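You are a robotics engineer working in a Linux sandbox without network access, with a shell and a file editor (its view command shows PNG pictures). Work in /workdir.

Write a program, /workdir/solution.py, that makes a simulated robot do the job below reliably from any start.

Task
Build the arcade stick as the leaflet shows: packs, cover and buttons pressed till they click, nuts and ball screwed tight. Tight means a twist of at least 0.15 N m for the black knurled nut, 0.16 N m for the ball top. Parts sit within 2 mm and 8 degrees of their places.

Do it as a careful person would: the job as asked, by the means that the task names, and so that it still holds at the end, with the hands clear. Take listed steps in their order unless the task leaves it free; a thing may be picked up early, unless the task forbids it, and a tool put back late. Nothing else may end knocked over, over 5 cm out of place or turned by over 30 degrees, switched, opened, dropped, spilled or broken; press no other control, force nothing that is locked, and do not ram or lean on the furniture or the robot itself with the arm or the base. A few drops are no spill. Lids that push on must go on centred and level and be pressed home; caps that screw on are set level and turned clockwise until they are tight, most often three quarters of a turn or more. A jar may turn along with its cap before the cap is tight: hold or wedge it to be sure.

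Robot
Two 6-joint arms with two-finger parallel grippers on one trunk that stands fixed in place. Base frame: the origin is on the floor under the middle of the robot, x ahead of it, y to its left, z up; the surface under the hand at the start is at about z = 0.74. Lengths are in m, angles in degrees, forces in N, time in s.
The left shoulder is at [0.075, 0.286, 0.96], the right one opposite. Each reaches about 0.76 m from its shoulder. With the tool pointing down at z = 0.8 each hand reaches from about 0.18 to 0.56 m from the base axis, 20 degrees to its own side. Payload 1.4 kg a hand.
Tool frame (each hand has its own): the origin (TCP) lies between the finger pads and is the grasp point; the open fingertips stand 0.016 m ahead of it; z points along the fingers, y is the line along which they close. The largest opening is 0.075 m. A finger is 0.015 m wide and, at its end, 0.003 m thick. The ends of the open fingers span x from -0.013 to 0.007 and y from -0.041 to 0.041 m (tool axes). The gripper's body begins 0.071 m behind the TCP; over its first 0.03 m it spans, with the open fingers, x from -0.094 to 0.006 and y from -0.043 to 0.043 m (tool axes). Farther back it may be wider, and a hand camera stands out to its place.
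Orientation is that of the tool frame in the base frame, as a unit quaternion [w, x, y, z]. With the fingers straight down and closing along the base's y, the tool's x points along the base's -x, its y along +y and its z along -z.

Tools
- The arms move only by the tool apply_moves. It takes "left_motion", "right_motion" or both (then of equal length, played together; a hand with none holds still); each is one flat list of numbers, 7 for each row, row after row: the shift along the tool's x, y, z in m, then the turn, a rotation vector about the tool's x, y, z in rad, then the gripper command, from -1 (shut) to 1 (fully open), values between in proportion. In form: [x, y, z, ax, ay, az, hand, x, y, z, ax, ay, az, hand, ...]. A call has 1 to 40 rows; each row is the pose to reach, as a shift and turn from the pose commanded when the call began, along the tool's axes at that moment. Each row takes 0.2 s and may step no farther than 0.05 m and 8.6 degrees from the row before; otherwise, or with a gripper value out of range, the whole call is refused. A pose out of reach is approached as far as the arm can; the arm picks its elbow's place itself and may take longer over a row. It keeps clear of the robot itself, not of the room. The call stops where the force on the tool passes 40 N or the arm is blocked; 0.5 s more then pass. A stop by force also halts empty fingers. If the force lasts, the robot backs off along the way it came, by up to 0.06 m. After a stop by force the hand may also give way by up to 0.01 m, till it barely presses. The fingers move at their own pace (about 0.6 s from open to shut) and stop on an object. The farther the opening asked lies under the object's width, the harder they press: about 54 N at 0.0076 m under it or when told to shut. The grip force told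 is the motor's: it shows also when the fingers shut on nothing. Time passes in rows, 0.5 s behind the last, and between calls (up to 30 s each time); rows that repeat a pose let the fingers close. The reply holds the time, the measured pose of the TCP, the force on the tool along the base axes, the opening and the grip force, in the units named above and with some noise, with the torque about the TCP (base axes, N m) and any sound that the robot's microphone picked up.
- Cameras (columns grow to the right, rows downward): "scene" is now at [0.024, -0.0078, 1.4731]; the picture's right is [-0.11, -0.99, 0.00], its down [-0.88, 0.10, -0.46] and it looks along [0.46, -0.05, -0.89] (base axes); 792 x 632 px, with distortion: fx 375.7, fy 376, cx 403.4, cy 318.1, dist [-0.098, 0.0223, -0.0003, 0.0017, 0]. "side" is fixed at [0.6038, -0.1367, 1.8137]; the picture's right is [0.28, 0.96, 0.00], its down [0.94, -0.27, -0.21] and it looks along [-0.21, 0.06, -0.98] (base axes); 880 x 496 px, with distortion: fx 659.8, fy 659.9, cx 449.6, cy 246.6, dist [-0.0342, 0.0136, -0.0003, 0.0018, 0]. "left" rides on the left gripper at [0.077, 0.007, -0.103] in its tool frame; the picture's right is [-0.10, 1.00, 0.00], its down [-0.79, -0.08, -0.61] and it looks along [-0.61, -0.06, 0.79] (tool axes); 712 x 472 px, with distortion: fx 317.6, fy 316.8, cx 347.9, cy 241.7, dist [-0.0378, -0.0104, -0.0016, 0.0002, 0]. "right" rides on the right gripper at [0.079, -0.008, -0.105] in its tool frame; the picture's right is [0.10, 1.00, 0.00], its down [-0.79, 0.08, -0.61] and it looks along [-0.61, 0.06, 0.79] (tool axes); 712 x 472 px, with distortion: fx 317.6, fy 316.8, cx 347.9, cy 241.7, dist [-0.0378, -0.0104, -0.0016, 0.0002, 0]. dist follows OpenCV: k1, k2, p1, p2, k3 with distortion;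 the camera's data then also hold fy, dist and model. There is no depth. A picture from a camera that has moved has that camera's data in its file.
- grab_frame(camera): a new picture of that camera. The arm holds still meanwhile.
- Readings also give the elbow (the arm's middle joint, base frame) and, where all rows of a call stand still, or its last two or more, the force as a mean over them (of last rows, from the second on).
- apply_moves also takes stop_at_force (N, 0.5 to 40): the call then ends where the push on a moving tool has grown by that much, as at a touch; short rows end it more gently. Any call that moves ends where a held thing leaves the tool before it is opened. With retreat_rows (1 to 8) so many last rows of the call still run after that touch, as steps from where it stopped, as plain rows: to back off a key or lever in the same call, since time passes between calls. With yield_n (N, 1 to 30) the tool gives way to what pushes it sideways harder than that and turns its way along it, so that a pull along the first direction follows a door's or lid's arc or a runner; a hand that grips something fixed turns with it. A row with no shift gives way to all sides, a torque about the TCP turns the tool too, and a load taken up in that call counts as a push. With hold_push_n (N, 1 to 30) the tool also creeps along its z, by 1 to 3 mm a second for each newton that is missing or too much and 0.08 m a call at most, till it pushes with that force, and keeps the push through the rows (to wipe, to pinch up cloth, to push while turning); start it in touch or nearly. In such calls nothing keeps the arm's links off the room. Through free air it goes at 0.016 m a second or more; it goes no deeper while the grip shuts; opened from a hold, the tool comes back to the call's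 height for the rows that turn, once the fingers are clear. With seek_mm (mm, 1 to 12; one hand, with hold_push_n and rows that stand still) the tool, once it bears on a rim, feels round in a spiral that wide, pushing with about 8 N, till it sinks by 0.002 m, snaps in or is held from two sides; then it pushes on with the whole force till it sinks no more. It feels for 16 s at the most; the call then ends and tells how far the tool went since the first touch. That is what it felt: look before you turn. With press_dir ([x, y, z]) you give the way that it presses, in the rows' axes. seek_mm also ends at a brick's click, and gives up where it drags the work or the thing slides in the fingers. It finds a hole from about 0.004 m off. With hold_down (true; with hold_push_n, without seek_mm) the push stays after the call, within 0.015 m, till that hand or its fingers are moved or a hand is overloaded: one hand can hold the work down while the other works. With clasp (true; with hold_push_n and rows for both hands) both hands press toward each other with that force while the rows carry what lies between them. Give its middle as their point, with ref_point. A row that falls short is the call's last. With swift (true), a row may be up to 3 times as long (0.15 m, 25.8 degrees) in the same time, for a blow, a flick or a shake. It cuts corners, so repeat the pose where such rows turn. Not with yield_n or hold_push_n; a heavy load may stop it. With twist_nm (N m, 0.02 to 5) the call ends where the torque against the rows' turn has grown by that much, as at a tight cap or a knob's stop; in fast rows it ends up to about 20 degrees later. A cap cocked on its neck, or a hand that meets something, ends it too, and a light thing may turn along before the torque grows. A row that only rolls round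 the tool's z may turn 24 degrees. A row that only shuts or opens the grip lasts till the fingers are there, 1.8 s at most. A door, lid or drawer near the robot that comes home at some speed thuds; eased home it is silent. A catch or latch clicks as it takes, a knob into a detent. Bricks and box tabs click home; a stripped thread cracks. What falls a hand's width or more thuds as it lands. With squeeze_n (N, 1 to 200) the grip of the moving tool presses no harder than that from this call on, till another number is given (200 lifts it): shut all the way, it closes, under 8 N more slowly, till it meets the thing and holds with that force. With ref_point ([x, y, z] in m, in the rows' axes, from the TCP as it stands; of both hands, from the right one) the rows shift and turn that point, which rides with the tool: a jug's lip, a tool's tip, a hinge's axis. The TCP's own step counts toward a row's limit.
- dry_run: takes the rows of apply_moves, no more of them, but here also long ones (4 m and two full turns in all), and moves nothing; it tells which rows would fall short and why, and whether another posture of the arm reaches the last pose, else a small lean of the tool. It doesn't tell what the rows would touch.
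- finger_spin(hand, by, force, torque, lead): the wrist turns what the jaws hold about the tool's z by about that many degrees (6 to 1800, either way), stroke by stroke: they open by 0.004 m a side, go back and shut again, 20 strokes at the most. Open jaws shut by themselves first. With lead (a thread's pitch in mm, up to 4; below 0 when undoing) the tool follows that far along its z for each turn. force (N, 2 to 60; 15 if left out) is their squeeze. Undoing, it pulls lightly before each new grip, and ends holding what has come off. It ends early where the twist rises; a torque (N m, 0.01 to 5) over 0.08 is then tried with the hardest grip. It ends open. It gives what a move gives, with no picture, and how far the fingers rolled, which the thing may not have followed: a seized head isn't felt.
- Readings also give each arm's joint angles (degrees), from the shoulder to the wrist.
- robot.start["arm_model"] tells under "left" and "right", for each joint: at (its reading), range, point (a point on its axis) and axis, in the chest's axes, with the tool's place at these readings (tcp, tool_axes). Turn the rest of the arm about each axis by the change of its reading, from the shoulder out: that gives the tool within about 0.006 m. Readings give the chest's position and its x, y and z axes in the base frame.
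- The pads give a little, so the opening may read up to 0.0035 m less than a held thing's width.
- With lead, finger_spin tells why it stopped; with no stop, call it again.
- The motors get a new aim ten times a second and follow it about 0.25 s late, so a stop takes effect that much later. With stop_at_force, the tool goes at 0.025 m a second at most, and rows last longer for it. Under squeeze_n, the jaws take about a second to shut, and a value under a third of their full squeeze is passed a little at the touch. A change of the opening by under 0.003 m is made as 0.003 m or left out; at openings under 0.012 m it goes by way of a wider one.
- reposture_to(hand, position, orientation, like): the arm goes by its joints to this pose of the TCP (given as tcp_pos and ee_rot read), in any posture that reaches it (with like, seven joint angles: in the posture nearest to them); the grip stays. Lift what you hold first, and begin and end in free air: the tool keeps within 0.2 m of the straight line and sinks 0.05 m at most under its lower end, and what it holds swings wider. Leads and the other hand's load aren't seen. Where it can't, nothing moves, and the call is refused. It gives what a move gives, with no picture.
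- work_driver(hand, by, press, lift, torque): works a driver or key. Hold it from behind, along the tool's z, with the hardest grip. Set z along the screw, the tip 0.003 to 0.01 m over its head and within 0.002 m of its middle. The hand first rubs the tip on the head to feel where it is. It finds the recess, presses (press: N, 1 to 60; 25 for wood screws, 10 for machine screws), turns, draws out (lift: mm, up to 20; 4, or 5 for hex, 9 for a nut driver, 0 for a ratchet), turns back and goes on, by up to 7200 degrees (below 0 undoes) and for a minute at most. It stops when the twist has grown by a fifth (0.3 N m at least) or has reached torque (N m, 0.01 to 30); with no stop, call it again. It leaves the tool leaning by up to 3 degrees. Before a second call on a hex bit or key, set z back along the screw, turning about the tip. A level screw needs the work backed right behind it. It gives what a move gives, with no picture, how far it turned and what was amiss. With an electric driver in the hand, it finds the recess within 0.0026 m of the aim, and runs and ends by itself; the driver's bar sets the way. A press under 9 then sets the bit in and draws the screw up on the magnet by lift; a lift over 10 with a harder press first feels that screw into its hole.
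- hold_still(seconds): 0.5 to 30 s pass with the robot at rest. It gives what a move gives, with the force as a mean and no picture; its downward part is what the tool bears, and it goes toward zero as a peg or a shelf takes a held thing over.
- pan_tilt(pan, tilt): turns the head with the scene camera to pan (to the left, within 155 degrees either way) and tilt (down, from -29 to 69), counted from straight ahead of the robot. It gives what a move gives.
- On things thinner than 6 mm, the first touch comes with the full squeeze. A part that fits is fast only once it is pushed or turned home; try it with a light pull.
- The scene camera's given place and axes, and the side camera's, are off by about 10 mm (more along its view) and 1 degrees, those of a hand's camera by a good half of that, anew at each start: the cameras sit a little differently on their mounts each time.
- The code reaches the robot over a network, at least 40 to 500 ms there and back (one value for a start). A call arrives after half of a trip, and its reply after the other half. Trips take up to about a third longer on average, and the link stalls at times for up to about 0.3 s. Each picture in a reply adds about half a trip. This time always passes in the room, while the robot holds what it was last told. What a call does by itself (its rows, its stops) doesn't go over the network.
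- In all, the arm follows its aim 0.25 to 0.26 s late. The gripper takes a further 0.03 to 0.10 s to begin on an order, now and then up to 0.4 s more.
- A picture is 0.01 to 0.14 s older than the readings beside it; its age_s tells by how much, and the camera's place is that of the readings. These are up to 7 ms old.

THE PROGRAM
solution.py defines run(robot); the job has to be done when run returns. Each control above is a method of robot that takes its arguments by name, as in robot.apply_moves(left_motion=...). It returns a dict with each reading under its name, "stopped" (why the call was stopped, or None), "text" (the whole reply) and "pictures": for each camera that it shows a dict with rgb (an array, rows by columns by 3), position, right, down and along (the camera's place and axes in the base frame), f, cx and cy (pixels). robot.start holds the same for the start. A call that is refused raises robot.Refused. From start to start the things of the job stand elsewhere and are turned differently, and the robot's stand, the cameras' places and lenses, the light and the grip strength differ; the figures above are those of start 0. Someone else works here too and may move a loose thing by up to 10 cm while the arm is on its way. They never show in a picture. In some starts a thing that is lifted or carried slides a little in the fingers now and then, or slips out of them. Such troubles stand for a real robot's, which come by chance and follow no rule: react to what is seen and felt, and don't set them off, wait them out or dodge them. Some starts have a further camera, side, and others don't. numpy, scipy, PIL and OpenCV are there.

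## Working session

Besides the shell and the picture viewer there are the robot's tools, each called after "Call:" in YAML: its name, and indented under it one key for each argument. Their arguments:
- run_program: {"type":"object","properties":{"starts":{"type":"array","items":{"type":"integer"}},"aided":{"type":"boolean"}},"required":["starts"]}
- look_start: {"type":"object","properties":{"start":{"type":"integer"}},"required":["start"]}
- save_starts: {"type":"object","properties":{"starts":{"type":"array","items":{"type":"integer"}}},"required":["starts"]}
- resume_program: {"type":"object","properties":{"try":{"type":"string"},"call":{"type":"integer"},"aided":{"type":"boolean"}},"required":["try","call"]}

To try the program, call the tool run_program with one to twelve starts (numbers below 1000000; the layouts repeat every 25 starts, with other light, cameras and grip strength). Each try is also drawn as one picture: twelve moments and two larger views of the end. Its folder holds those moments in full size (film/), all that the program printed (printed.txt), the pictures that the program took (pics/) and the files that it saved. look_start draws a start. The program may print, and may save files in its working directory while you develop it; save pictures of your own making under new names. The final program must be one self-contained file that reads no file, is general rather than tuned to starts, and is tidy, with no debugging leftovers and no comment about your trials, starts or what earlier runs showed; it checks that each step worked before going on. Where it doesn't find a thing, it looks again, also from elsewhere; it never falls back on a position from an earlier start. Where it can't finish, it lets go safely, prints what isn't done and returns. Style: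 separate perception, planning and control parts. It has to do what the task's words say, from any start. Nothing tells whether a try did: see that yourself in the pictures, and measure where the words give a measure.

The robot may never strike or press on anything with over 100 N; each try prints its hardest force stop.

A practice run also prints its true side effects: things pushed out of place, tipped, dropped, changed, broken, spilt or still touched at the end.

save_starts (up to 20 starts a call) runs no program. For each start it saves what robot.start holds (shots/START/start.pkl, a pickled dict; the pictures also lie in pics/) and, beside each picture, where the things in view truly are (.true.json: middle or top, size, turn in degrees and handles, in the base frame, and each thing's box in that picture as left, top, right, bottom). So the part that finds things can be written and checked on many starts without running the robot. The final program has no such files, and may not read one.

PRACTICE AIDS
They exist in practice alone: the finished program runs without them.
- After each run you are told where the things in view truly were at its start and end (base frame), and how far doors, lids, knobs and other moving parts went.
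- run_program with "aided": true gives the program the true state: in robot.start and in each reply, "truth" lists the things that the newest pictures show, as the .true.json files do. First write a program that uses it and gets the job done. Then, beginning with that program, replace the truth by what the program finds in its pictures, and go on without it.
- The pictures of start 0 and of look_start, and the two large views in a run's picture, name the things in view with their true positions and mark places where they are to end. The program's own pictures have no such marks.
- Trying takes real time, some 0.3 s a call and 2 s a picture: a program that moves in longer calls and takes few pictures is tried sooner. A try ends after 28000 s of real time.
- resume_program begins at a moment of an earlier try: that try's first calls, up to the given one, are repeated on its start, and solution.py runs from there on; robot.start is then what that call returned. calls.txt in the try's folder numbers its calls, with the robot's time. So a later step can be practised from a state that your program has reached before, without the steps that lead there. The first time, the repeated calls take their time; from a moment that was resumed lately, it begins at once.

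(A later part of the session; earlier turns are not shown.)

```bash
cd /workdir; cat src/j_control.py
```

```text
# ======================================================================================================================
# Control
# ======================================================================================================================

STIFFNESS = np.array([80, 80, 80, 10, 10, 10]) * DEG
FRICTION = np.array([0.27, 0.9, 0.58, 0.66, 0.58, 0.38])
SAG = np.array([0.0, 0.15, 0.08, 0.06, 0.0, 0.02])
BACKLASH = 0.14
ROW_SHIFT, ROW_TURN, SWIFT_TURN, ROWS_PER_CALL = 0.048, 8.4, 20.0, 40
SHAKE = np.array([1, -1, 1, 1, 1, 1]) * FRICTION
FULL_SQUEEZE, GENTLE_SQUEEZE, MOST_PUSH, LIGHT_PULL = 200, 14, 31, 5.5
FREE_AIR = 0.93


def shaken(postures, first, last):
    """Aims that swing round the postures by some times the joints' friction, so that the joints don't stick."""
    swings = np.linspace(first, last, len(postures)) * (-1) ** np.arange(len(postures))
    return postures - SAG + swings[:, None] * SHAKE


def settling(posture):
    """Aims that bring the joints to rest right on a posture."""
    return [*shaken(np.tile(posture, (10, 1)), 1.9, 0.7), posture - SAG]


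class Mishap(Exception):
    """Something did not go as planned, and the step has to be taken up again."""


class OutOfReach(Mishap):
    """No hand can get to where it would have to be."""


class Arm:
    """Drives one arm by its joints. They are soft and they stick, so where they are differs from their aim."""

    def __init__(self, robot, hand):
        self.robot, self.hand, self.clicks, self.trouble = robot, hand, 0, None
        self.read(robot.start)
        self.aim, self.aim_known, self.opening_aim, self.travel = self.joints, False, FULL_OPENING, np.zeros(6)

    def read(self, reply):
        """Takes the joint angles, and makes them finer by the tool's pose, which is told with more digits."""
        rough = np.delete(reply[f"{self.hand}_joint angles"], 2)
        rotation = Rotation.from_quat(np.roll(reply[f"{self.hand}_ee_rot"], -1)).as_matrix()
        miss = offset_of(pose(rotation, reply[f"{self.hand}_tcp_pos"]), chain(self.hand, rough)[0])
        weights = np.repeat([1 / 3e-5, 1 / 6e-4], 3)
        slopes = np.vstack([jacobian(self.hand, rough) * DEG * weights[:, None], np.eye(6) / 0.03])
        self.joints = rough + np.linalg.lstsq(slopes, np.r_[miss * weights, np.zeros(6)], rcond=None)[0]
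        self.opening, self.squeeze, self.force = (reply[f"{self.hand}_{name}"] for name in ("gripper_width", "grasp_force", "wrist_force"))
        self.reply = reply  # dev
        self.clicks += any(line.startswith("heard") and ("snap" in line or "click" in line)
                           for line in reply.get("text", "").splitlines())

    def rows(self, aims, openings, most_turn):
        """The aims with their openings, in steps that are short enough for a row."""
        rows = [np.r_[self.aim, self.opening_aim]]
        for aim, opening in zip(aims, openings):
            for count in itertools.count(1):
                steps = np.linspace(rows[-1][:6], aim, count + 1)
                tools = chain(self.hand, steps)[0]
                shifts, turns = gap(tools[:-1], tools[1:])
                if shifts.max() < ROW_SHIFT and max(turns.max(), 2 * abs(steps[1, 2] - steps[0, 2])) < most_turn:
                    break
            rows += [np.r_[step, np.clip(opening, 0, FULL_OPENING)] for step in steps[1:]]
        return np.array(rows[1:])

    def play(self, aims, opening=None, **options):
        """Goes through the aims with one opening, or with one for each; tells whether it got to the end."""
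        if not np.isfinite(aims).all():
            raise Mishap(f"a pose is out of the {self.hand} arm's reach")
        openings = np.broadcast_to(self.opening_aim if opening is None else opening, len(aims))
        rows = self.rows(aims, openings, SWIFT_TURN if options.get("swift") else ROW_TURN)
        for chunk in np.split(rows, range(ROWS_PER_CALL, len(rows), ROWS_PER_CALL)):
            steps = untwist(inverse(chain(self.hand, self.aim)[0]) @ chain(self.hand, chunk[:, :6])[0])
            motion, joints = np.c_[steps, 2 * chunk[:, 6] / FULL_OPENING - 1].ravel().tolist(), self.joints
            reply = self.robot.apply_moves(**{f"{self.hand}_motion": motion}, **options)
            self.read(reply)
            note("play", hand=self.hand, aims=chunk, joints=self.joints, options=options, text=self.reply["text"], stopped=self.reply["stopped"])  # dev
            self.aim, self.opening_aim = chunk[-1, :6], chunk[-1, 6]
            self.trouble = reply["stopped"] or "out of reach" * ("out of reach" in reply["text"])
            if self.trouble:
                self.aim, self.aim_known = self.joints, False
                return False
            for aim in chunk[:, :6]:
                joints, before = np.clip(joints, aim - FRICTION, aim + FRICTION), joints
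                self.travel = np.clip(self.travel + (joints - before) / BACKLASH, -1, 1)
        return True

    def follow(self, aims, opening=None, **options):
        if not self.play(aims, opening, **options):
            raise (OutOfReach if self.trouble == "out of reach" else Mishap)(f"the {self.hand} arm was stopped: {self.trouble}")

    def find_aim(self):
        """Aims at where the arm is. Rows build on the last aim, so that small errors add up; this command does not."""
        posture = np.clip(self.joints, JOINT_LIMITS[:, 0] + 1, JOINT_LIMITS[:, 1] - 1)
        tool = chain(self.hand, posture)[0]
        quaternion = np.roll(Rotation.from_matrix(tool[:3, :3]).as_quat(), 1)
        try:
            self.read(self.robot.reposture_to(hand=self.hand, position=place_of(tool).tolist(),
                                              orientation=quaternion.tolist(), like=np.insert(posture, 2, 0).tolist()))
        except self.robot.Refused as refusal:
            say("REFUSED", refusal)  # dev
            return
        note("find_aim", hand=self.hand, aims=posture[None], joints=self.joints, text=self.reply["text"], stopped=self.reply["stopped"])  # dev
        self.aim, self.aim_known = posture, True

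    def lead(self, postures):
        """The aims that pull the joints through the postures against their friction."""
        steps = np.diff(np.vstack([self.joints, postures]), axis=0)
        heading, aims = np.zeros(6), []
        for posture, step in zip(postures, steps):
            heading = np.clip(heading + step / 0.3, -1, 1)
            aims.append(posture - SAG + FRICTION * heading)
        return np.array(aims)

    def bearing(self, posture, force):
        """The aim at which the tool, held up at `posture`, pushes down with a force."""
        return posture - force * jacobian(self.hand, posture)[2] / STIFFNESS


class Hand:
    """An arm with its camera and its calibration: it moves the fingers to where they truly are to be."""

    def __init__(self, robot, name, world):
        self.robot, self.name, self.world = robot, name, world
        self.arm = Arm(robot, name)
        picture, tool = Picture(robot.start["pictures"][name]), chain(name, self.arm.joints)[0]
        self.calibration = Calibration(name, inverse(tool) @ picture.told)
        self.calibration.add_fingers(picture, fit_fingers(picture, tool, self.arm.opening))
        self.planner = Planner(world, self.calibration)
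        self.correction = np.eye(4)
        self.part, self.in_hand, self.surety, self.width = None, np.eye(4), 0.0, 0.0

    @property
    def tool(self):
        return self.correction @ self.calibration.tool(self.arm.joints, self.arm.travel)

    @property
    def load(self):
        """The pose of the held part."""
        return self.tool @ self.in_hand

    def joints_at(self, tools):
        return self.calibration.joints(inverse(self.correction) @ tools) - self.calibration.terms[12:18] * self.arm.travel

    def spheres(self, opening=0.0):
        spheres = hand_spheres(max(self.arm.opening, opening))
        if self.part is None:
            return spheres
        load = part_spheres(self.part.kind)
        return np.vstack([spheres, np.c_[carry(self.in_hand, load[:, :3]), load[:, 3]]])

    def hulls(self):
        return [carry(self.tool, hull) for hull in hand_hulls(self.arm.opening)]

    def look(self, case_in_doubt=False):
        """A picture with its camera's true pose. What it shows of the case also improves the calibration, unless the
        case turns out to have been pushed."""
        arm, calibration, world = self.arm, self.calibration, self.world
        picture = Picture(self.robot.grab_frame(camera=self.name)["pictures"][self.name])
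        self.correction = np.eye(4)
        picture.camera = self.tool @ calibration.mount()
        picture.free = picture.without(self.hulls(), 3)
        if self.part is not None:
            self.part.frame = self.load
        free = picture.without(world.hulls(unchecked=False, sunken=True), 4)
        fit = fit_case(picture, free, world.case) if len(calibration.sightings) > 2 else None
        if fit is None and len(calibration.sightings) < 6:
            fit = fit_case(picture, free, search_case(picture, free, world.case, 0.06, range(-6, 7, 3), (-0.015, 0, 0.015)))
        elif case_in_doubt:
            fit = fit_case(picture, picture.free, search_case(picture, picture.free, world.case, 0.06, range(-20, 21, 2)))
            pushed = fit and pushed_case(fit, world.case)
            if pushed is not None:
                world.move_case(pushed)
        predicted = picture.camera  # dev
        if fit is not None:
            camera, covariance = camera_from_case(picture, fit, world.case)
            calibration.add_camera(arm.joints, arm.travel, camera, covariance)
            expected = self.tool @ calibration.mount()
            picture.camera = nudged(expected, POSE_NOISE @ np.linalg.solve(POSE_NOISE + covariance, offset_of(camera, expected)))
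            self.correction = picture.camera @ inverse(expected)
        picture.tool = self.tool
        note("look", picture=picture, hand=self.name, joints=arm.joints, travel=arm.travel, predicted=predicted, opening=arm.opening, seen=fit and (camera, covariance, fit.support, fit.count))  # dev
        return picture

    # Moves ------------------------------------------------------------------------------------------------------------

    def go_by_joints(self, goal, opening=None):
        """A free move, over whatever lies between; it pauses at the corners so as not to cut them."""
        if not np.isfinite(goal).all():
            raise Mishap(f"a pose is out of the {self.name} arm's reach")
        if not self.arm.aim_known:
            self.arm.find_aim()
        self.correction = np.eye(4)
        self.world.raised_hands.pop(self.name, None)
        corners = self.planner.path(self.arm.joints, goal, self.spheres(opening or 0), self.part)
        self.arm.follow(np.repeat(corners, 2, 0), opening, swift=self.part is None)

    def go(self, tool, opening=None):
        self.go_by_joints(self.calibration.joints(tool), opening)

    def approach(self, tool, height, opening=None):
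        """A free move to that high over a pose, ready for fine work."""
        self.go_by_joints(self.planner.raised(self.calibration.joints(tool), height), opening)
        self.arm.find_aim()

    def is_parked(self):
        return abs(self.arm.joints - PARKED).max() < 5

    def park(self):
        if not self.is_parked():
            self.go_by_joints(PARKED)

    def glide(self, *goals, opening=None, step=7 * MM, settle=False):
        """A slow move in straight lines."""
        tools = [self.tool]
        for goal in goals:
            distance, angle = gap(tools[-1], goal)
            count = int(max(distance / step, angle / 5)) + 1
            tools += list(between(tools[-1], goal, np.arange(1, count + 1) / count))
        postures = self.joints_at(np.array(tools[1:]))
        aims = self.arm.lead(postures)
        self.arm.follow([*aims[:-1], *settling(postures[-1])] if settle else aims, opening)

    def come_down(self, tool, height, opening):
        """Comes down to a pose from that high over it, and makes sure that the fingers have got there."""
        for goals in ([moved(tool, height * Z), tool], [tool], [tool]):
            self.glide(*goals, opening=opening, settle=True)
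            miss = offset_of(self.tool, tool)[:3]
            say("at grasp", offset_of(self.tool, tool) / PU)  # dev
            if abs(miss[2]) < 1.5 * MM and norm(miss[:2]) < 2.5 * MM or norm(miss) > 8 * MM:
                break
            self.arm.find_aim()
        if max(norm(miss[:2]), miss[2], -miss[2] / 2) > 4 * MM:
            raise Mishap(f"something is in the way of the {self.name} hand")

    def rising(self, height):
        lifts = np.linspace(0, height, int(height / 0.012) + 2)[1:]
        return self.arm.lead(np.array([self.planner.raised(self.arm.joints, lift) for lift in lifts]))

    def rise(self, height=HOVER):
        self.arm.follow(self.rising(height))

    def grip(self, opening, **options):
        self.arm.play([self.arm.aim], opening, **options)

    # Handling a part --------------------------------------------------------------------------------------------------

    def pick(self, part, grasp):
        """Comes down from over a part, shuts on it, and lifts it. A rough grasp might squeeze the part out and away,
        so it shuts gently, and no farther than it must."""
        self.come_down(grasp.tool, 0.8 * HOVER, grasp.opening)
        in_hand = inverse(grasp.tool) @ part.frame
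        in_hand = moved(in_hand, (carry(inverse(self.tool), place_of(part.frame)) - place_of(in_hand)) * [1, 0, 1])
        self.in_hand, self.surety, self.width, part.views = in_hand, 0.0, grasp.width, []
        self.world.handled_kinds.add(part.kind)
        if grasp.is_rough:
            self.grip(grasp.width - 7 * MM, squeeze_n=GENTLE_SQUEEZE)
            self.width = self.arm.opening + 1.5 * MM
        else:
            self.grip(0, squeeze_n=FULL_SQUEEZE)
        say("gripped", self.arm.opening, self.arm.squeeze, grasp.width)  # dev
        if not self.has_width() or self.arm.squeeze < GENTLE_SQUEEZE / 2:
            self.grip(grasp.opening)
            raise Mishap(f"the fingers missed the {part.kind.name}")
        self.part, part.state = part, "held"
        self.arm.follow(self.rising(HOVER), 0)

    def has_width(self):
        return -4.5 * MM < self.arm.opening - self.width < 2.5 * MM

    def check_hold(self):
        """Looks at how the part sits between the fingers; tells whether that is much as it was thought to."""
        if not self.has_width():
            raise Mishap(f"the {self.part.kind.name} has left the fingers")
        before = self.in_hand
        self.in_hand, self.surety = fit_held(self.look(), self.part.kind, before, self.surety)
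        distance, angle = gap(before, self.in_hand)
        return distance < 3 * MM and angle < 5

    def let_go(self, state, frame):
        part, self.part = self.part, None
        part.state, part.frame = state, frame
        self.grip(self.width + 2 * RELEASE_GAP)

    def lower(self, frame, top, bottom):
        """Shakes the held part down from one height over `frame` to another, so that it finds its way in."""
        postures = self.joints_at(moved(frame, np.outer(np.linspace(top, bottom, 16), Z)) @ inverse(self.in_hand))
        self.arm.follow([postures[0], *shaken(np.vstack([postures[:1]] * 4 + [postures]), 1.6, 1.6),
                         postures[-1] + 0.5 * FRICTION * np.sign(postures[-1] - postures[0])])

    def push(self, least, clicks):
        """Pushes down harder and harder till the arm has heard more than so many clicks, and eases off."""
        arm, touch = self.arm, self.arm.joints
        start = self.tool  # dev
        for force in [*np.arange(least, MOST_PUSH - 2, 5), MOST_PUSH]:
            if arm.clicks > clicks or not arm.play(np.linspace(arm.aim, arm.bearing(touch, force), 4)[1:]):
                break
            say("push", force, offset_of(self.tool, start) / PU, arm.reply[self.name + "_wrist_force"])  # dev
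        arm.play(np.linspace(arm.aim, (touch + arm.joints) / 2, 5)[1:])

    def is_held_down(self):
        """Tries whether the held part is fast: pulls a little farther each time, till the hand rises or feels the pull."""
        arm, start, height = self.arm, self.arm.joints, self.tool[2, 3]
        arm.play(self.rising(10 * MM))
        for _ in range(4):
            if self.tool[2, 3] < height + 7 * MM and arm.force[2] > -LIGHT_PULL:
                arm.play([self.planner.raised(arm.aim, 4 * MM)])
        fast = self.tool[2, 3] < height + 7 * MM
        say("pull", (self.tool[2, 3] - height) / MM, self.arm.reply[self.name + "_wrist_force"])  # dev
        if fast:
            arm.play(np.linspace(arm.aim, start, 3)[1:])
        return fast

    def wind(self, tools):
        """Turns the held part through the poses under a light push."""
        self.arm.play([self.arm.bearing(aim, 3) for aim in self.arm.lead(self.joints_at(tools))])

    def stroke(self, tools, thread):
        """Goes back through the poses with the fingers open, shuts them, and turns.

        Gives the angle that the fingers turned, and whether the part withstood the twist.
        """
        arm, self.width = self.arm, thread.width * MM
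        arm.find_aim()
        postures = self.joints_at(tools[np.linspace(0, len(tools) - 1, len(tools) // 4 + 2).round().astype(int)])
        back = postures[norm(postures - arm.joints).argmin()::-1]
        going, turning = np.split(arm.lead(np.vstack([back, postures[[0, 0]], postures])), [len(back) + 3])
        arm.follow([arm.aim, *going], [self.width + 2 * STROKE_GAP] * len(going) + [0], swift=True, squeeze_n=thread.squeeze)
        if not self.has_width():
            raise Mishap("the fingers missed what they were to turn")
        start = offset_of(self.tool, tools[0])[:3] / MM  # dev
        through = arm.play(turning, swift=True, twist_nm=thread.twist)
        angle = STROKE_STEP * gap(tools, self.tool)[1].argmin()
        say("stroke", angle, through, "lag", arm.aim - arm.joints, arm.reply[self.name + "_ft_torque"], arm.reply[self.name + "_wrist_force"], arm.opening, start, offset_of(self.tool, tools[-1])[:3] / MM)  # dev
        return angle, not through

    def recover(self):
        """Gets clear after a mishap. A part that is no longer between the fingers will have to be looked for."""
        if self.part is not None:
            self.grip(0, squeeze_n=FULL_SQUEEZE)
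            if not self.has_width():
                self.part.frame = self.load
                self.world.lose(self.part)
                self.part = None
        if self.part is None:
            self.grip(self.arm.opening + 2 * RELEASE_GAP)
        self.arm.play(self.rising(np.clip(FREE_AIR - self.tool[2, 3], 0, 0.045)))
```

```bash
cd /workdir; cat src/i_planning.py
```

```text
# ======================================================================================================================
# Planning
# ======================================================================================================================

HOVER = 0.035
FINGER_GAP, ROUGH_GAP, RELEASE_GAP = 5 * MM, 3.5 * MM, 2.5 * MM
AMPLE_ROOM = 0.02
REGRASP_COST, FAILURE_COST = 6.0, 4.0
STRETCHED_ELBOW = 43
STROKE_STEP, LONGEST_STROKE, STROKE_GAP = 5.0, 170, 7 * MM
PARKED = np.array([-40, 10, 90, 80, 90, -15.0])
ROUGH_RANGES = np.array([(-180, 180), (-45, 60), (-20, 20), (-4, 7), (-2, 4)]).T
TRUNK_PROBES = np.array([sphere for sphere in hand_spheres(0.06) if sphere[2] < -0.03 or sphere[2] > 0.012])


def room_for(frames, spheres, obstacles):
    """For each pose of a set of spheres: the least room beyond each obstacle's margin, and to anything but surfaces."""
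    centres, radii = carry(frames, spheres[:, :3]).reshape(-1, 3), np.tile(spheres[:, 3], len(frames))
    owners = np.repeat(np.arange(len(frames)), len(spheres))
    room, elbow_room = np.full((2, len(frames)), AMPLE_ROOM)
    if not len(frames):
        return room, elbow_room
    low, high = centres - radii[:, None], centres + radii[:, None]
    lowest, highest = low.min(0), high.max(0)
    for obstacle in obstacles:
        start, end = obstacle.low - obstacle.margin - AMPLE_ROOM, obstacle.high + obstacle.margin + AMPLE_ROOM
        if (lowest > end).any() or (highest < start).any():
            continue
        near = np.flatnonzero(low[:, 2] < end[2])
        near = near[((low[near] < end) & (high[near] > start)).all(1)]
        left = obstacle.shape.distance(carry(obstacle.inward, centres[near])) - radii[near] - obstacle.margin
        np.minimum.at(room, owners[near], left)
        if not obstacle.is_surface:
            np.minimum.at(elbow_room, owners[near], left)
    return room, elbow_room


def strain(joints):
    """A cost that grows toward the joints' ends and toward a stretched arm, and is infinite beyond them."""
    margins = np.minimum(joints - JOINT_LIMITS[:, 0], JOINT_LIMITS[:, 1] - joints)
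    margins[..., 2] -= 22
    cost = (np.clip(1 - margins / 20, 0, None) ** 2).sum(-1)
    return np.where(margins.min(-1) > 3, cost, np.inf)


def part_spheres(kind):
    corners = kind.shape.corners
    corners = corners[::3] if kind.is_round else np.vstack([corners, kind.shape.edges["point"][::4]])
    return np.c_[corners, np.full(len(corners), 1 * MM)]


@dataclass
class Choice:
    """A pose, or a run of poses, for a hand."""
    hand: str
    tool: np.ndarray
    cost: float


@dataclass
class Grasp(Choice):
    width: float
    opening: float
    is_rough: bool = False

    def is_like(self, hand, tools):
        distance, angle = gap(self.tool, tools)
        return (self.hand == hand) & (distance < 0.012) & (angle < 17)

    def following(self, kind, before, after):
        """A rough grasp is hard to come by, so it moves along with a part that has hardly moved; else None."""
        if self.is_rough and gap(before, after)[0] < 3 * MM and kind.turn_between(before, after) < 15:
            return replace(self, tool=moved(self.tool, (place_of(after) - place_of(before)) * [1, 1, 0]))
        return None

    def cost_of_change(self, hand, tools):
        return np.where(self.is_like(hand, tools), gap(tools, self.tool)[1] / 30, 2.5)


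def cost_of(choice):
    return choice.cost


class Planner:
    """Chooses poses and paths for one hand."""

    def __init__(self, world, calibration):
        self.world, self.calibration, self.hand = world, calibration, calibration.hand
        self.trunk = [Obstacle(CHEST, np.eye(4), 15 * MM), Obstacle(SHOULDER, pose(place=shoulder_of(self.hand)), 14 * MM)]

    def trunk_room(self, joints):
        return room_for(chain(self.hand, joints)[0], TRUNK_PROBES, self.trunk)[0]

    def reach_costs(self, tools):
        joints = self.calibration.joints(tools, exact=False)
        costs = strain(joints) + np.nan_to_num(np.clip((STRETCHED_ELBOW + 12 - joints[:, 2]) / 25, 0, None)) ** 2
        near = np.flatnonzero(np.isfinite(costs) & (place_of(tools @ shift(z=-0.1))[:, 0] < 0.32))
        room = self.trunk_room(joints[near])
        costs[near] += np.where(room > 0, np.clip(1 - room / 0.01, 0, None) ** 2, np.inf)
        return costs

    def pose_costs(self, tools, opening, obstacles, hover=HOVER):
        """What it costs to come down to each pose from above with the fingers that far apart."""
        costs = np.where(axis_of(tools)[:, 2] < -0.45, 0.0, np.inf)
        for lift in (0, hover):
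            alive = np.flatnonzero(np.isfinite(costs))
            costs[alive] += self.reach_costs(moved(tools[alive], lift * Z)) / 2
        spheres = hand_spheres(opening)
        for lift, chosen in ((0, spheres[[0, 3, -1]]), (0, spheres), (hover / 2, spheres), (hover, spheres)):
            alive = np.flatnonzero(np.isfinite(costs))
            room, elbow_room = room_for(moved(tools[alive], lift * Z), chosen, obstacles)
            crowding = 3 * np.clip(1 - elbow_room / 0.008, 0, None) ** 2 * (chosen is spheres) / (1 + 2 * (lift > 0))
            costs[alive] += np.where(room > 0, crowding, np.inf)
        return costs + (angle_between(axis_of(tools), -Z) / 35) ** 2 + 4 * axis_of(tools, 1)[:, 2] ** 2

    def preference(self, tools, favoured):
        """Poses like those of grasps that have failed cost more, and those like the favoured grasp less."""
        costs = sum(FAILURE_COST * grasp.is_like(self.hand, tools) for grasp in self.world.failed_grasps)
        return costs if favoured is None else costs + favoured.cost_of_change(self.hand, tools)

    def grasp_costs(self, kind, frame, obstacles, grasps=None, widths=None, finger_gap=FINGER_GAP, stroke=0, favoured=None):
        """For each grasp of a part at this pose: the cost and the tool's pose at the best spin.

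        The hand is to be able to turn the part clockwise from there by `stroke` spins.
        """
        grasps, widths = (kind.grasps, kind.widths) if grasps is None else (grasps, widths)
        if kind.is_round and abs(frame[2, 2]) < 0.99:
            frame = frame @ turn(Z, np.arctan2(frame[2, 1], frame[2, 0]) / DEG)
        tools = (frame @ kind.spins)[:, None] @ grasps
        costs = np.empty(tools.shape[:2])
        for width in np.unique(widths):
            chosen = widths == width
            costs[:, chosen] = self.pose_costs(tools[:, chosen].reshape(-1, 4, 4), width + 2 * finger_gap,
                                               obstacles).reshape(len(tools), -1)
        costs = np.mean([np.roll(costs, spins, 0) for spins in range(stroke + 1)], 0) + self.preference(tools, favoured)
        best, columns = costs.argmin(0), np.arange(len(grasps))
        return costs[best, columns], tools[best, columns]

    def rough_grasps(self, part, settings, favoured):
        """Poses, costs and widths for rows of yaw, pitch, roll, bite and offset (mm) from where the pads will touch."""
        yaw, pitch, roll, bite, offset = settings.T
        kind, attitudes = part.kind, tool_pose(np.zeros(3), yaw, pitch) @ turn(X, roll)
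        corners, closings = carry(part.frame, kind.shape.corners), axis_of(attitudes, 1)
        along, depths = closings @ corners.T, axis_of(attitudes) @ corners.T
        touched = [side * along > (side * along).max(1, keepdims=True) - 0.025 * kind.shape.radius for side in (1, -1)]
        first, second = (chosen @ corners / chosen.sum(1, keepdims=True) for chosen in touched)
        ahead = np.max([np.where(chosen, depths, np.inf).min(1) for chosen in touched], 0) - dot(first + second, axis_of(attitudes)) / 2
        tools = moved(attitudes, (first + second) / 2) @ shift(offset * MM, 0, ahead + bite * MM - FINGERTIP)
        proper = np.unique(axis_of(products(part.frame @ kind.spins, kind.grasps), 1).round(3), axis=0)
        askew = np.arccos(abs(closings @ unit(proper).T).max(1).clip(0, 1)) / DEG
        costs = askew / 15 + angle_between(first - second, closings) / 10 + 4 * np.exp(-bite / 2.5) + ((offset - 1) / 4) ** 2
        widths, obstacles = np.ceil(np.ptp(along, axis=1) / MM) * MM, self.world.obstacles(self.hand, part)
        costs[widths + 2 * ROUGH_GAP > FULL_OPENING] = np.inf
        for width in np.unique(widths[np.isfinite(costs)]):
            costs[widths == width] += self.pose_costs(moved(tools[widths == width], 1.5 * MM * Z), width + 2 * ROUGH_GAP, obstacles)
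        return tools, costs + self.preference(tools, favoured), widths

    def rough_grasp(self, part, favoured=None):
        """A grasp that may shut askew and turn the part, and brush what it lies on. It will do to bring it to a better place."""
        random = np.random.default_rng(0)
        settings = random.uniform(*ROUGH_RANGES, (20000, 5))
        for spread in (1, 1, 0.5, 0.3):
            best = settings[np.argsort(self.rough_grasps(part, settings, favoured)[1])[:20]]
            steps = spread * random.normal(0, (8, 5, 5, 1.5, 1.5), (100, *best.shape))
            settings = np.vstack([best, *np.clip(best + steps, *ROUGH_RANGES)])
        tool, cost, width = min(zip(*self.rough_grasps(part, settings, favoured)), key=lambda grasp: grasp[1])
        say("rough", self.hand, best[0], cost)  # dev
        return Grasp(self.hand, tool, cost, width, width + 2 * ROUGH_GAP, is_rough=True)

    def raised(self, joints, lift):
        """The posture that much higher: straight up where that is in reach, else tipped back at the shoulder."""
        tool = chain(self.hand, joints)[0]
        higher = solve_joints(self.hand, moved(tool, lift * Z))
        if strain(higher) < strain(joints) + 0.5:
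            return higher
        return joints - np.eye(6)[1] * lift / max(0.2, norm((place_of(tool) - shoulder_of(self.hand))[:2])) / DEG

    def path(self, start, goal, spheres, but=None):
        """Joint postures from one to another, over whatever lies between."""
        obstacles, best = self.world.obstacles(self.hand, but), None
        for lift in (0, 0.02, 0.04, 0.06, 0.09, 0.12, 0.16, 0.2):
            first, last = self.raised(start, lift), self.raised(goal, lift)
            count = int(abs(last - first).max() / 1.5) + 2
            postures = np.linspace(first, last, count)
            room = np.minimum(room_for(self.calibration.tool(postures), spheres, obstacles)[0], self.trunk_room(postures) + 0.01)
            wanted = np.minimum(0.015, np.minimum(room[0] + 0.002 * np.arange(count), room[-1] + 0.002 * np.arange(count)[::-1]))
            shortfall = (np.maximum(wanted, 0.004) - 0.001 - room).max()
            if best is None or shortfall < best[0]:
                best = shortfall, lift, first, last
            if shortfall <= 0:
                break
        _, lift, first, last = best
        return [first, last, goal] if lift else [goal]

    def practice_views(self, joints, count):
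        """Postures that differ widely and all show the case, in a handy order."""
        yaw, pitch, lean, side, distance = grid(np.arange(0, 360, 20), range(-20, 51, 14), (-22, 0, 22), (-0.08, 0, 0.08), (0.2, 0.26)).T
        attitudes, eye = tool_pose(np.zeros(3), yaw, pitch) @ turn(X, lean), place_of(self.calibration.mount())
        sights = eye + np.outer(distance, [-np.sin(17 * DEG), 0, np.cos(17 * DEG)])
        targets = carry(self.world.case, np.outer(side, Y) - 0.01 * X)
        tools = moved(attitudes, targets - (attitudes[:, :3, :3] @ sights[..., None])[..., 0])
        postures = self.calibration.joints(tools, exact=False)
        usable = (self.reach_costs(tools) < 0.5) & (angle_between(place_of(tools @ pose(place=eye)) - targets, Z) < 42)
        spheres = hand_spheres(FULL_OPENING) + [0, 0, 0, 0.02]
        postures = postures[usable][room_for(tools[usable], spheres, self.world.obstacles(self.hand))[0] > 0.015]
        scaled = postures / [20, 25, 25, 30, 15, 60]
        chosen = [norm(scaled - scaled.mean(0)).argmin()]
        while len(chosen) < count:
            chosen.append(norm(scaled[:, None] - scaled[chosen]).min(1).argmax())
        tour = [joints]
        while chosen:
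            tour.append(postures[chosen.pop(int(abs(postures[chosen] - tour[-1]).max(1).argmin()))])
        return tour[1:]

    def cheapest_with_room(self, tools, costs, joints, spheres, room, but=None):
        """The poses in reach that leave this much room, cheapest first, and their costs with the way there."""
        costs = costs + self.reach_costs(tools)
        costs += np.nan_to_num(abs(self.calibration.joints(tools, exact=False) - joints).max(1)) / 120
        order = np.argsort(costs)[:min(400, np.isfinite(costs).sum())]
        order = order[room_for(tools[order], spheres, self.world.obstacles(self.hand, but))[0] > room]
        return tools[order], costs[order]

    def viewpoint(self, target, joints, distance, slant, toward=Z, avoid=(), but=None):
        """A pose from which the hand's camera sees a point at a slant to `toward`, and not as the eyes in `avoid` did."""
        yaw, pitch, ahead, scale = grid(np.arange(0, 360, 15), np.arange(-22.5, 76, 7.5), (9, 17, 25), (1, 1.25, 1.6)).T
        attitudes, eye = tool_pose(np.zeros(3), yaw, pitch), place_of(self.calibration.mount())
        sights = eye + (distance * scale)[:, None] * np.c_[-np.sin(ahead * DEG), 0 * ahead, np.cos(ahead * DEG)]
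        tools = moved(attitudes, target - (attitudes[:, :3, :3] @ sights[..., None])[..., 0])
        backs = place_of(tools @ pose(place=eye)) - target
        costs = ((angle_between(backs, toward) - slant) / 15) ** 2 + 3 * (scale - 1) + abs(ahead - 17) / 40
        for other in avoid:
            costs += 6 * np.exp(-(angle_between(backs, other - target) / 35) ** 2)
        tools, costs = self.cheapest_with_room(tools, costs, joints, hand_spheres(FULL_OPENING), 0.012, but)
        if not len(tools):
            return Choice(self.hand, None, np.inf)
        lines = target + (place_of(tools @ pose(place=eye))[:, None] - target) * np.linspace(0.08, 0.9, 14)[:, None]
        room = room_for(pose(place=lines.reshape(-1, 3)), np.zeros((1, 4)), self.world.obstacles(self.hand, but) + self.trunk)[0]
        costs += 8 * np.clip(1 - room.reshape(-1, 14).min(1) / 0.008, 0, 2)
        return Choice(self.hand, tools[costs.argmin()], costs.min())

    def showing_pose(self, in_hand, joints, spheres):
        """A pose, low in front of the robot, in which the underside of a held part faces the other arm."""
        side = SIDES[self.hand]
        x, z, yaw, pitch, roll = grid((0.3, 0.36), (0.87, 0.9), range(0, 360, 15), range(15, 91, 15), range(-90, 181, 45)).T
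        tools = tool_pose(np.c_[x, np.full(len(x), 0.03 * side), z], yaw, pitch) @ turn(Z, roll)
        costs = (angle_between(-axis_of(tools @ in_hand), [0, -side, -0.25]) / 15) ** 2 + z / 0.05
        costs[axis_of(tools)[:, 1] * side > 0.1] = np.inf
        tools, costs = self.cheapest_with_room(tools, costs, joints, spheres, 0.015)
        return Choice(self.hand, tools[costs.argmin()], costs.min()) if len(tools) else Choice(self.hand, None, np.inf)

    def pressing_pose(self, part, joints):
        """A pose in which the shut fingertips touch the middle of a part's top."""
        top = place_of(part.frame) + part.kind.shape.corners[:, 2].max() * Z
        tools = tool_pose(top, *grid(np.arange(0, 360, 15), np.arange(-45, 46, 7.5)).T) @ shift(0, 0, -FINGERTIP)
        costs = self.pose_costs(moved(tools, 4 * MM * Z), 0, self.world.obstacles(self.hand, part), 0.02)
        costs += (angle_between(axis_of(tools), -Z) / 20) ** 2
        costs += np.nan_to_num(abs(self.calibration.joints(tools, exact=False) - joints).max(1)) / 60
        return Choice(self.hand, tools[costs.argmin()], costs.min())

    def turning_costs(self, tools, opening, part):
        """The fingertips may pass things closely; the rest of the hand swings wider and is given more room."""
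        spheres = hand_spheres(opening)
        spheres[:, 3] += np.interp(spheres[:, 2], (-8 * MM, 10 * MM), (3 * MM, -1 * MM))
        room = room_for(tools, spheres, self.world.obstacles(self.hand, part))[0]
        return np.where(room > 0, self.reach_costs(tools), np.inf)

    def is_bent(self, tools):
        """Whether the elbow is bent enough for fine work."""
        return np.nan_to_num(self.calibration.joints(tools, exact=False)[:, 2]) > STRETCHED_ELBOW

    def first_stroke(self, part, frame, in_hand, opening):
        """The poses through which a part that is at `frame` can be turned clockwise in the grasp that brought it."""
        tools = frame @ turn(Z, -np.arange(0, 220, STROKE_STEP)) @ inverse(in_hand)
        usable = np.isfinite(self.turning_costs(tools, opening, part)) & self.is_bent(tools)
        return tools[:max(2, np.argmin(np.r_[usable, False]))]

    def best_stroke(self, part, thread):
        """The poses of a clockwise sweep of the fingers round a mounted part, where there is most room for it."""
        best, point = Choice(self.hand, None, np.inf), place_of(part.frame) + thread.height * MM * Z
        for lean in (0, 7.5, -7.5, 15, -15, 22.5, -22.5, 30, -30, 37.5):
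            tools = pose(place=point) @ turn(Z, -np.arange(0, 720, STROKE_STEP)) @ pinch(thread.bite, 180 - lean)
            costs = self.turning_costs(tools, thread.width * MM + 2 * STROKE_GAP, part) + self.reach_costs(moved(tools, 0.025 * Z))
            for usable, risk in ((np.isfinite(costs) & self.is_bent(tools), 0), (np.isfinite(costs), 6)):
                edges = np.flatnonzero(np.diff(np.r_[False, usable, False])).reshape(-1, 2)
                for start, end in edges[np.diff(edges)[:, 0] > 5]:
                    cost = 1000 / (STROKE_STEP * (end - start - 1)) + costs[start:end].mean() / 2 + abs(lean) / 15 + risk
                    spare = max(0, int(end - start - LONGEST_STROKE / STROKE_STEP) // 2)
                    best = min(best, Choice(self.hand, tools[start + spare:end - spare], cost), key=cost_of)
        return best


class Route:
    """How a part gets to its seat: at once, or by being set down on the mat and taken again in another grasp."""

    def __init__(self, world, planners, part, step):
        self.world, self.planners, self.part, self.kind, self.step = world, planners, part, part.kind, step
        self.seat_costs, self.stations, self.tables, self.values = {}, None, {}, None

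    def obstacles(self, hand):
        return self.world.obstacles(hand, self.part)

    def at_seat(self, hand, grasps=None, widths=None):
        stroke = 3 if isinstance(self.step.fastening, Thread) else 0
        costs, tools = map(np.array, zip(*[
            self.planners[hand].grasp_costs(self.kind, self.world.case @ arrival, self.obstacles(hand), grasps, widths,
                                            RELEASE_GAP, stroke) for arrival in self.step.arrivals()]))
        costs = 1.5 * costs + np.array(self.step.tilts)[:, None] / 3
        best, columns = costs.argmin(0), np.arange(costs.shape[1])
        return costs[best, columns], tools[best, columns]

    def free_spots(self):
        """Roomy places on the mat, within easy reach of either hand or of both."""
        half = self.kind.shape.corners.max(0)[:2].min()
        spots = grid(*(np.arange(low + half + 0.012, high - half - 0.011, 0.012) for low, high in MAT_AREA.T), [0.0])
        spots = carry(self.world.bench, spots) * [1, 1, 0] + (MAT_TOP + 0.004) * Z
        upright = [obstacle for obstacle in self.world.obstacles(but=self.part) if obstacle.shape not in (MAT, TABLE)]
        room = np.min([obstacle.shape.distance(carry(obstacle.inward, spots)) for obstacle in upright], 0) - half
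        base = np.where(room > 0.012, 3 * np.clip(1 - room / 0.05, 0, None) ** 2, np.inf)
        base += norm(spots - place_of(self.part.frame)) + norm(spots - place_of(self.world.case @ self.step.seat))
        reach = [((norm((spots - shoulder_of(hand))[:, :2]) - 0.4) / 0.08) ** 2 for hand in SIDES]
        chosen = []
        for costs in (sum(reach), *reach, sum(reach), *reach):
            costs = costs + base + sum(np.where(norm(spots - spot) < 0.06, np.inf, 0) for spot in chosen)
            if np.isfinite(costs.min()):
                chosen.append(spots[costs.argmin()])
        return chosen

    def find_stations(self):
        """Resting poses on the mat, each with what is left to do from there."""
        kind, frames, risks = self.kind, [], []
        overturned = angle_between(axis_of(self.part.frame), Z) > 15
        for spot, (index, rest) in itertools.product(self.free_spots(), enumerate(kind.rests)):
            up = axis_of(rest)[2]
            if index == 0 or overturned and up > -0.99:
                yaws = [0] if index == 0 and kind.is_round else np.arange(0, kind.period if index == 0 else 360, 30)
                frames += [self.world.resting(kind, turn(Z, yaw) @ rest, spot) for yaw in yaws]
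                risks += [1.5 * bool(index)] * len(yaws)
        frames, risks = np.reshape(frames, (-1, 4, 4)), np.array(risks)
        fits = room_for(frames, part_spheres(kind), self.world.obstacles(but=self.part))[1] > 0.005
        fits &= room_for(moved(frames, 0.01 * Z), part_spheres(kind), self.world.obstacles(but=self.part))[0] > 0.005
        self.stations, risks = frames[fits], risks[fits]
        self.tables = {hand: np.reshape([planner.grasp_costs(kind, frame, self.obstacles(hand))[0] for frame in self.stations],
                                        (-1, len(kind.grasps))) for hand, planner in self.planners.items()}
        self.values = np.full(len(self.stations), np.inf)
        for _ in range(4):
            self.values = REGRASP_COST + risks + np.min([(table + kind.costs + self.costs_to_go(hand)).min(1)
                                                         for hand, table in self.tables.items()], 0)

    def costs_to_go(self, hand):
        if hand not in self.seat_costs:
            self.seat_costs[hand] = self.at_seat(hand)[0]
        if self.stations is None or not len(self.stations):
            return self.seat_costs[hand]
        return np.minimum(self.seat_costs[hand], (self.tables[hand] + self.values[:, None]).min(0))

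    def grasp(self, favoured=None):
        """The best first grasp, or None. Where none fits, the fingers open less, or take the part roughly."""
        for finger_gap in () if favoured and favoured.is_rough else (FINGER_GAP, RELEASE_GAP):
            picks = [(hand, *planner.grasp_costs(self.kind, self.part.frame, self.obstacles(hand), finger_gap=finger_gap, favoured=favoured))
                     for hand, planner in self.planners.items()]
            picks = [pick for pick in picks if np.isfinite(pick[1]).any()]
            while picks:
                best = min((self.best_of(*pick, finger_gap) for pick in picks), key=cost_of)
                if best.cost < REGRASP_COST + 1 or self.stations is not None:
                    if np.isfinite(best.cost):
                        return best
                    break
                self.find_stations()
        best = min((planner.rough_grasp(self.part, favoured) for planner in self.planners.values()), key=cost_of)
        return best if np.isfinite(best.cost) else None

    def best_of(self, hand, costs, tools, finger_gap):
        """Of one hand's grasps, the one with the cheapest way on."""
        costs = costs + self.kind.costs + self.costs_to_go(hand)
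        best = costs.argmin()
        width = self.kind.widths[best]
        return Grasp(hand, tools[best], costs[best], width, width + 2 * finger_gap)

    def to_seat(self, hand, grasp, width):
        (cost,), (tool,) = self.at_seat(hand, grasp[None], np.array([width]))
        return Choice(hand, tool, cost)

    def to_station(self, hand, grasp, width):
        if self.stations is None:
            self.find_stations()
        best = Choice(hand, None, np.inf)
        for frame, value in sorted(zip(self.stations, np.minimum(self.values, 100)), key=lambda item: item[1]):
            if value < best.cost:
                (cost,), (tool,) = self.planners[hand].grasp_costs(self.kind, moved(frame, 1.5 * MM * Z), self.obstacles(hand),
                                                                   grasp[None], np.array([width]), RELEASE_GAP)
                best = min(best, Choice(hand, tool, cost + value), key=cost_of)
        return best

    def to_mat(self, hand, spheres):
        """A pose low over the mat in which to let go of the part, however it is held."""
        attitudes = tool_pose(np.zeros(3), *grid(np.arange(0, 360, 30), np.arange(-30, 46, 15)).T)
        depths = (spheres[:, 3] - carry(attitudes, spheres[:, :3])[..., 2]).max(1) + 2 * MM
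        tools = products(pose(place=np.array(self.free_spots()) * [1, 1, 0] + MAT_TOP * Z), moved(attitudes, np.outer(depths, Z)))
        costs = self.planners[hand].reach_costs(tools) + angle_between(axis_of(tools), -Z) / 30
        costs[room_for(tools, spheres, self.obstacles(hand))[0] < 0] = np.inf
        return Choice(hand, tools[costs.argmin()], costs.min())
```

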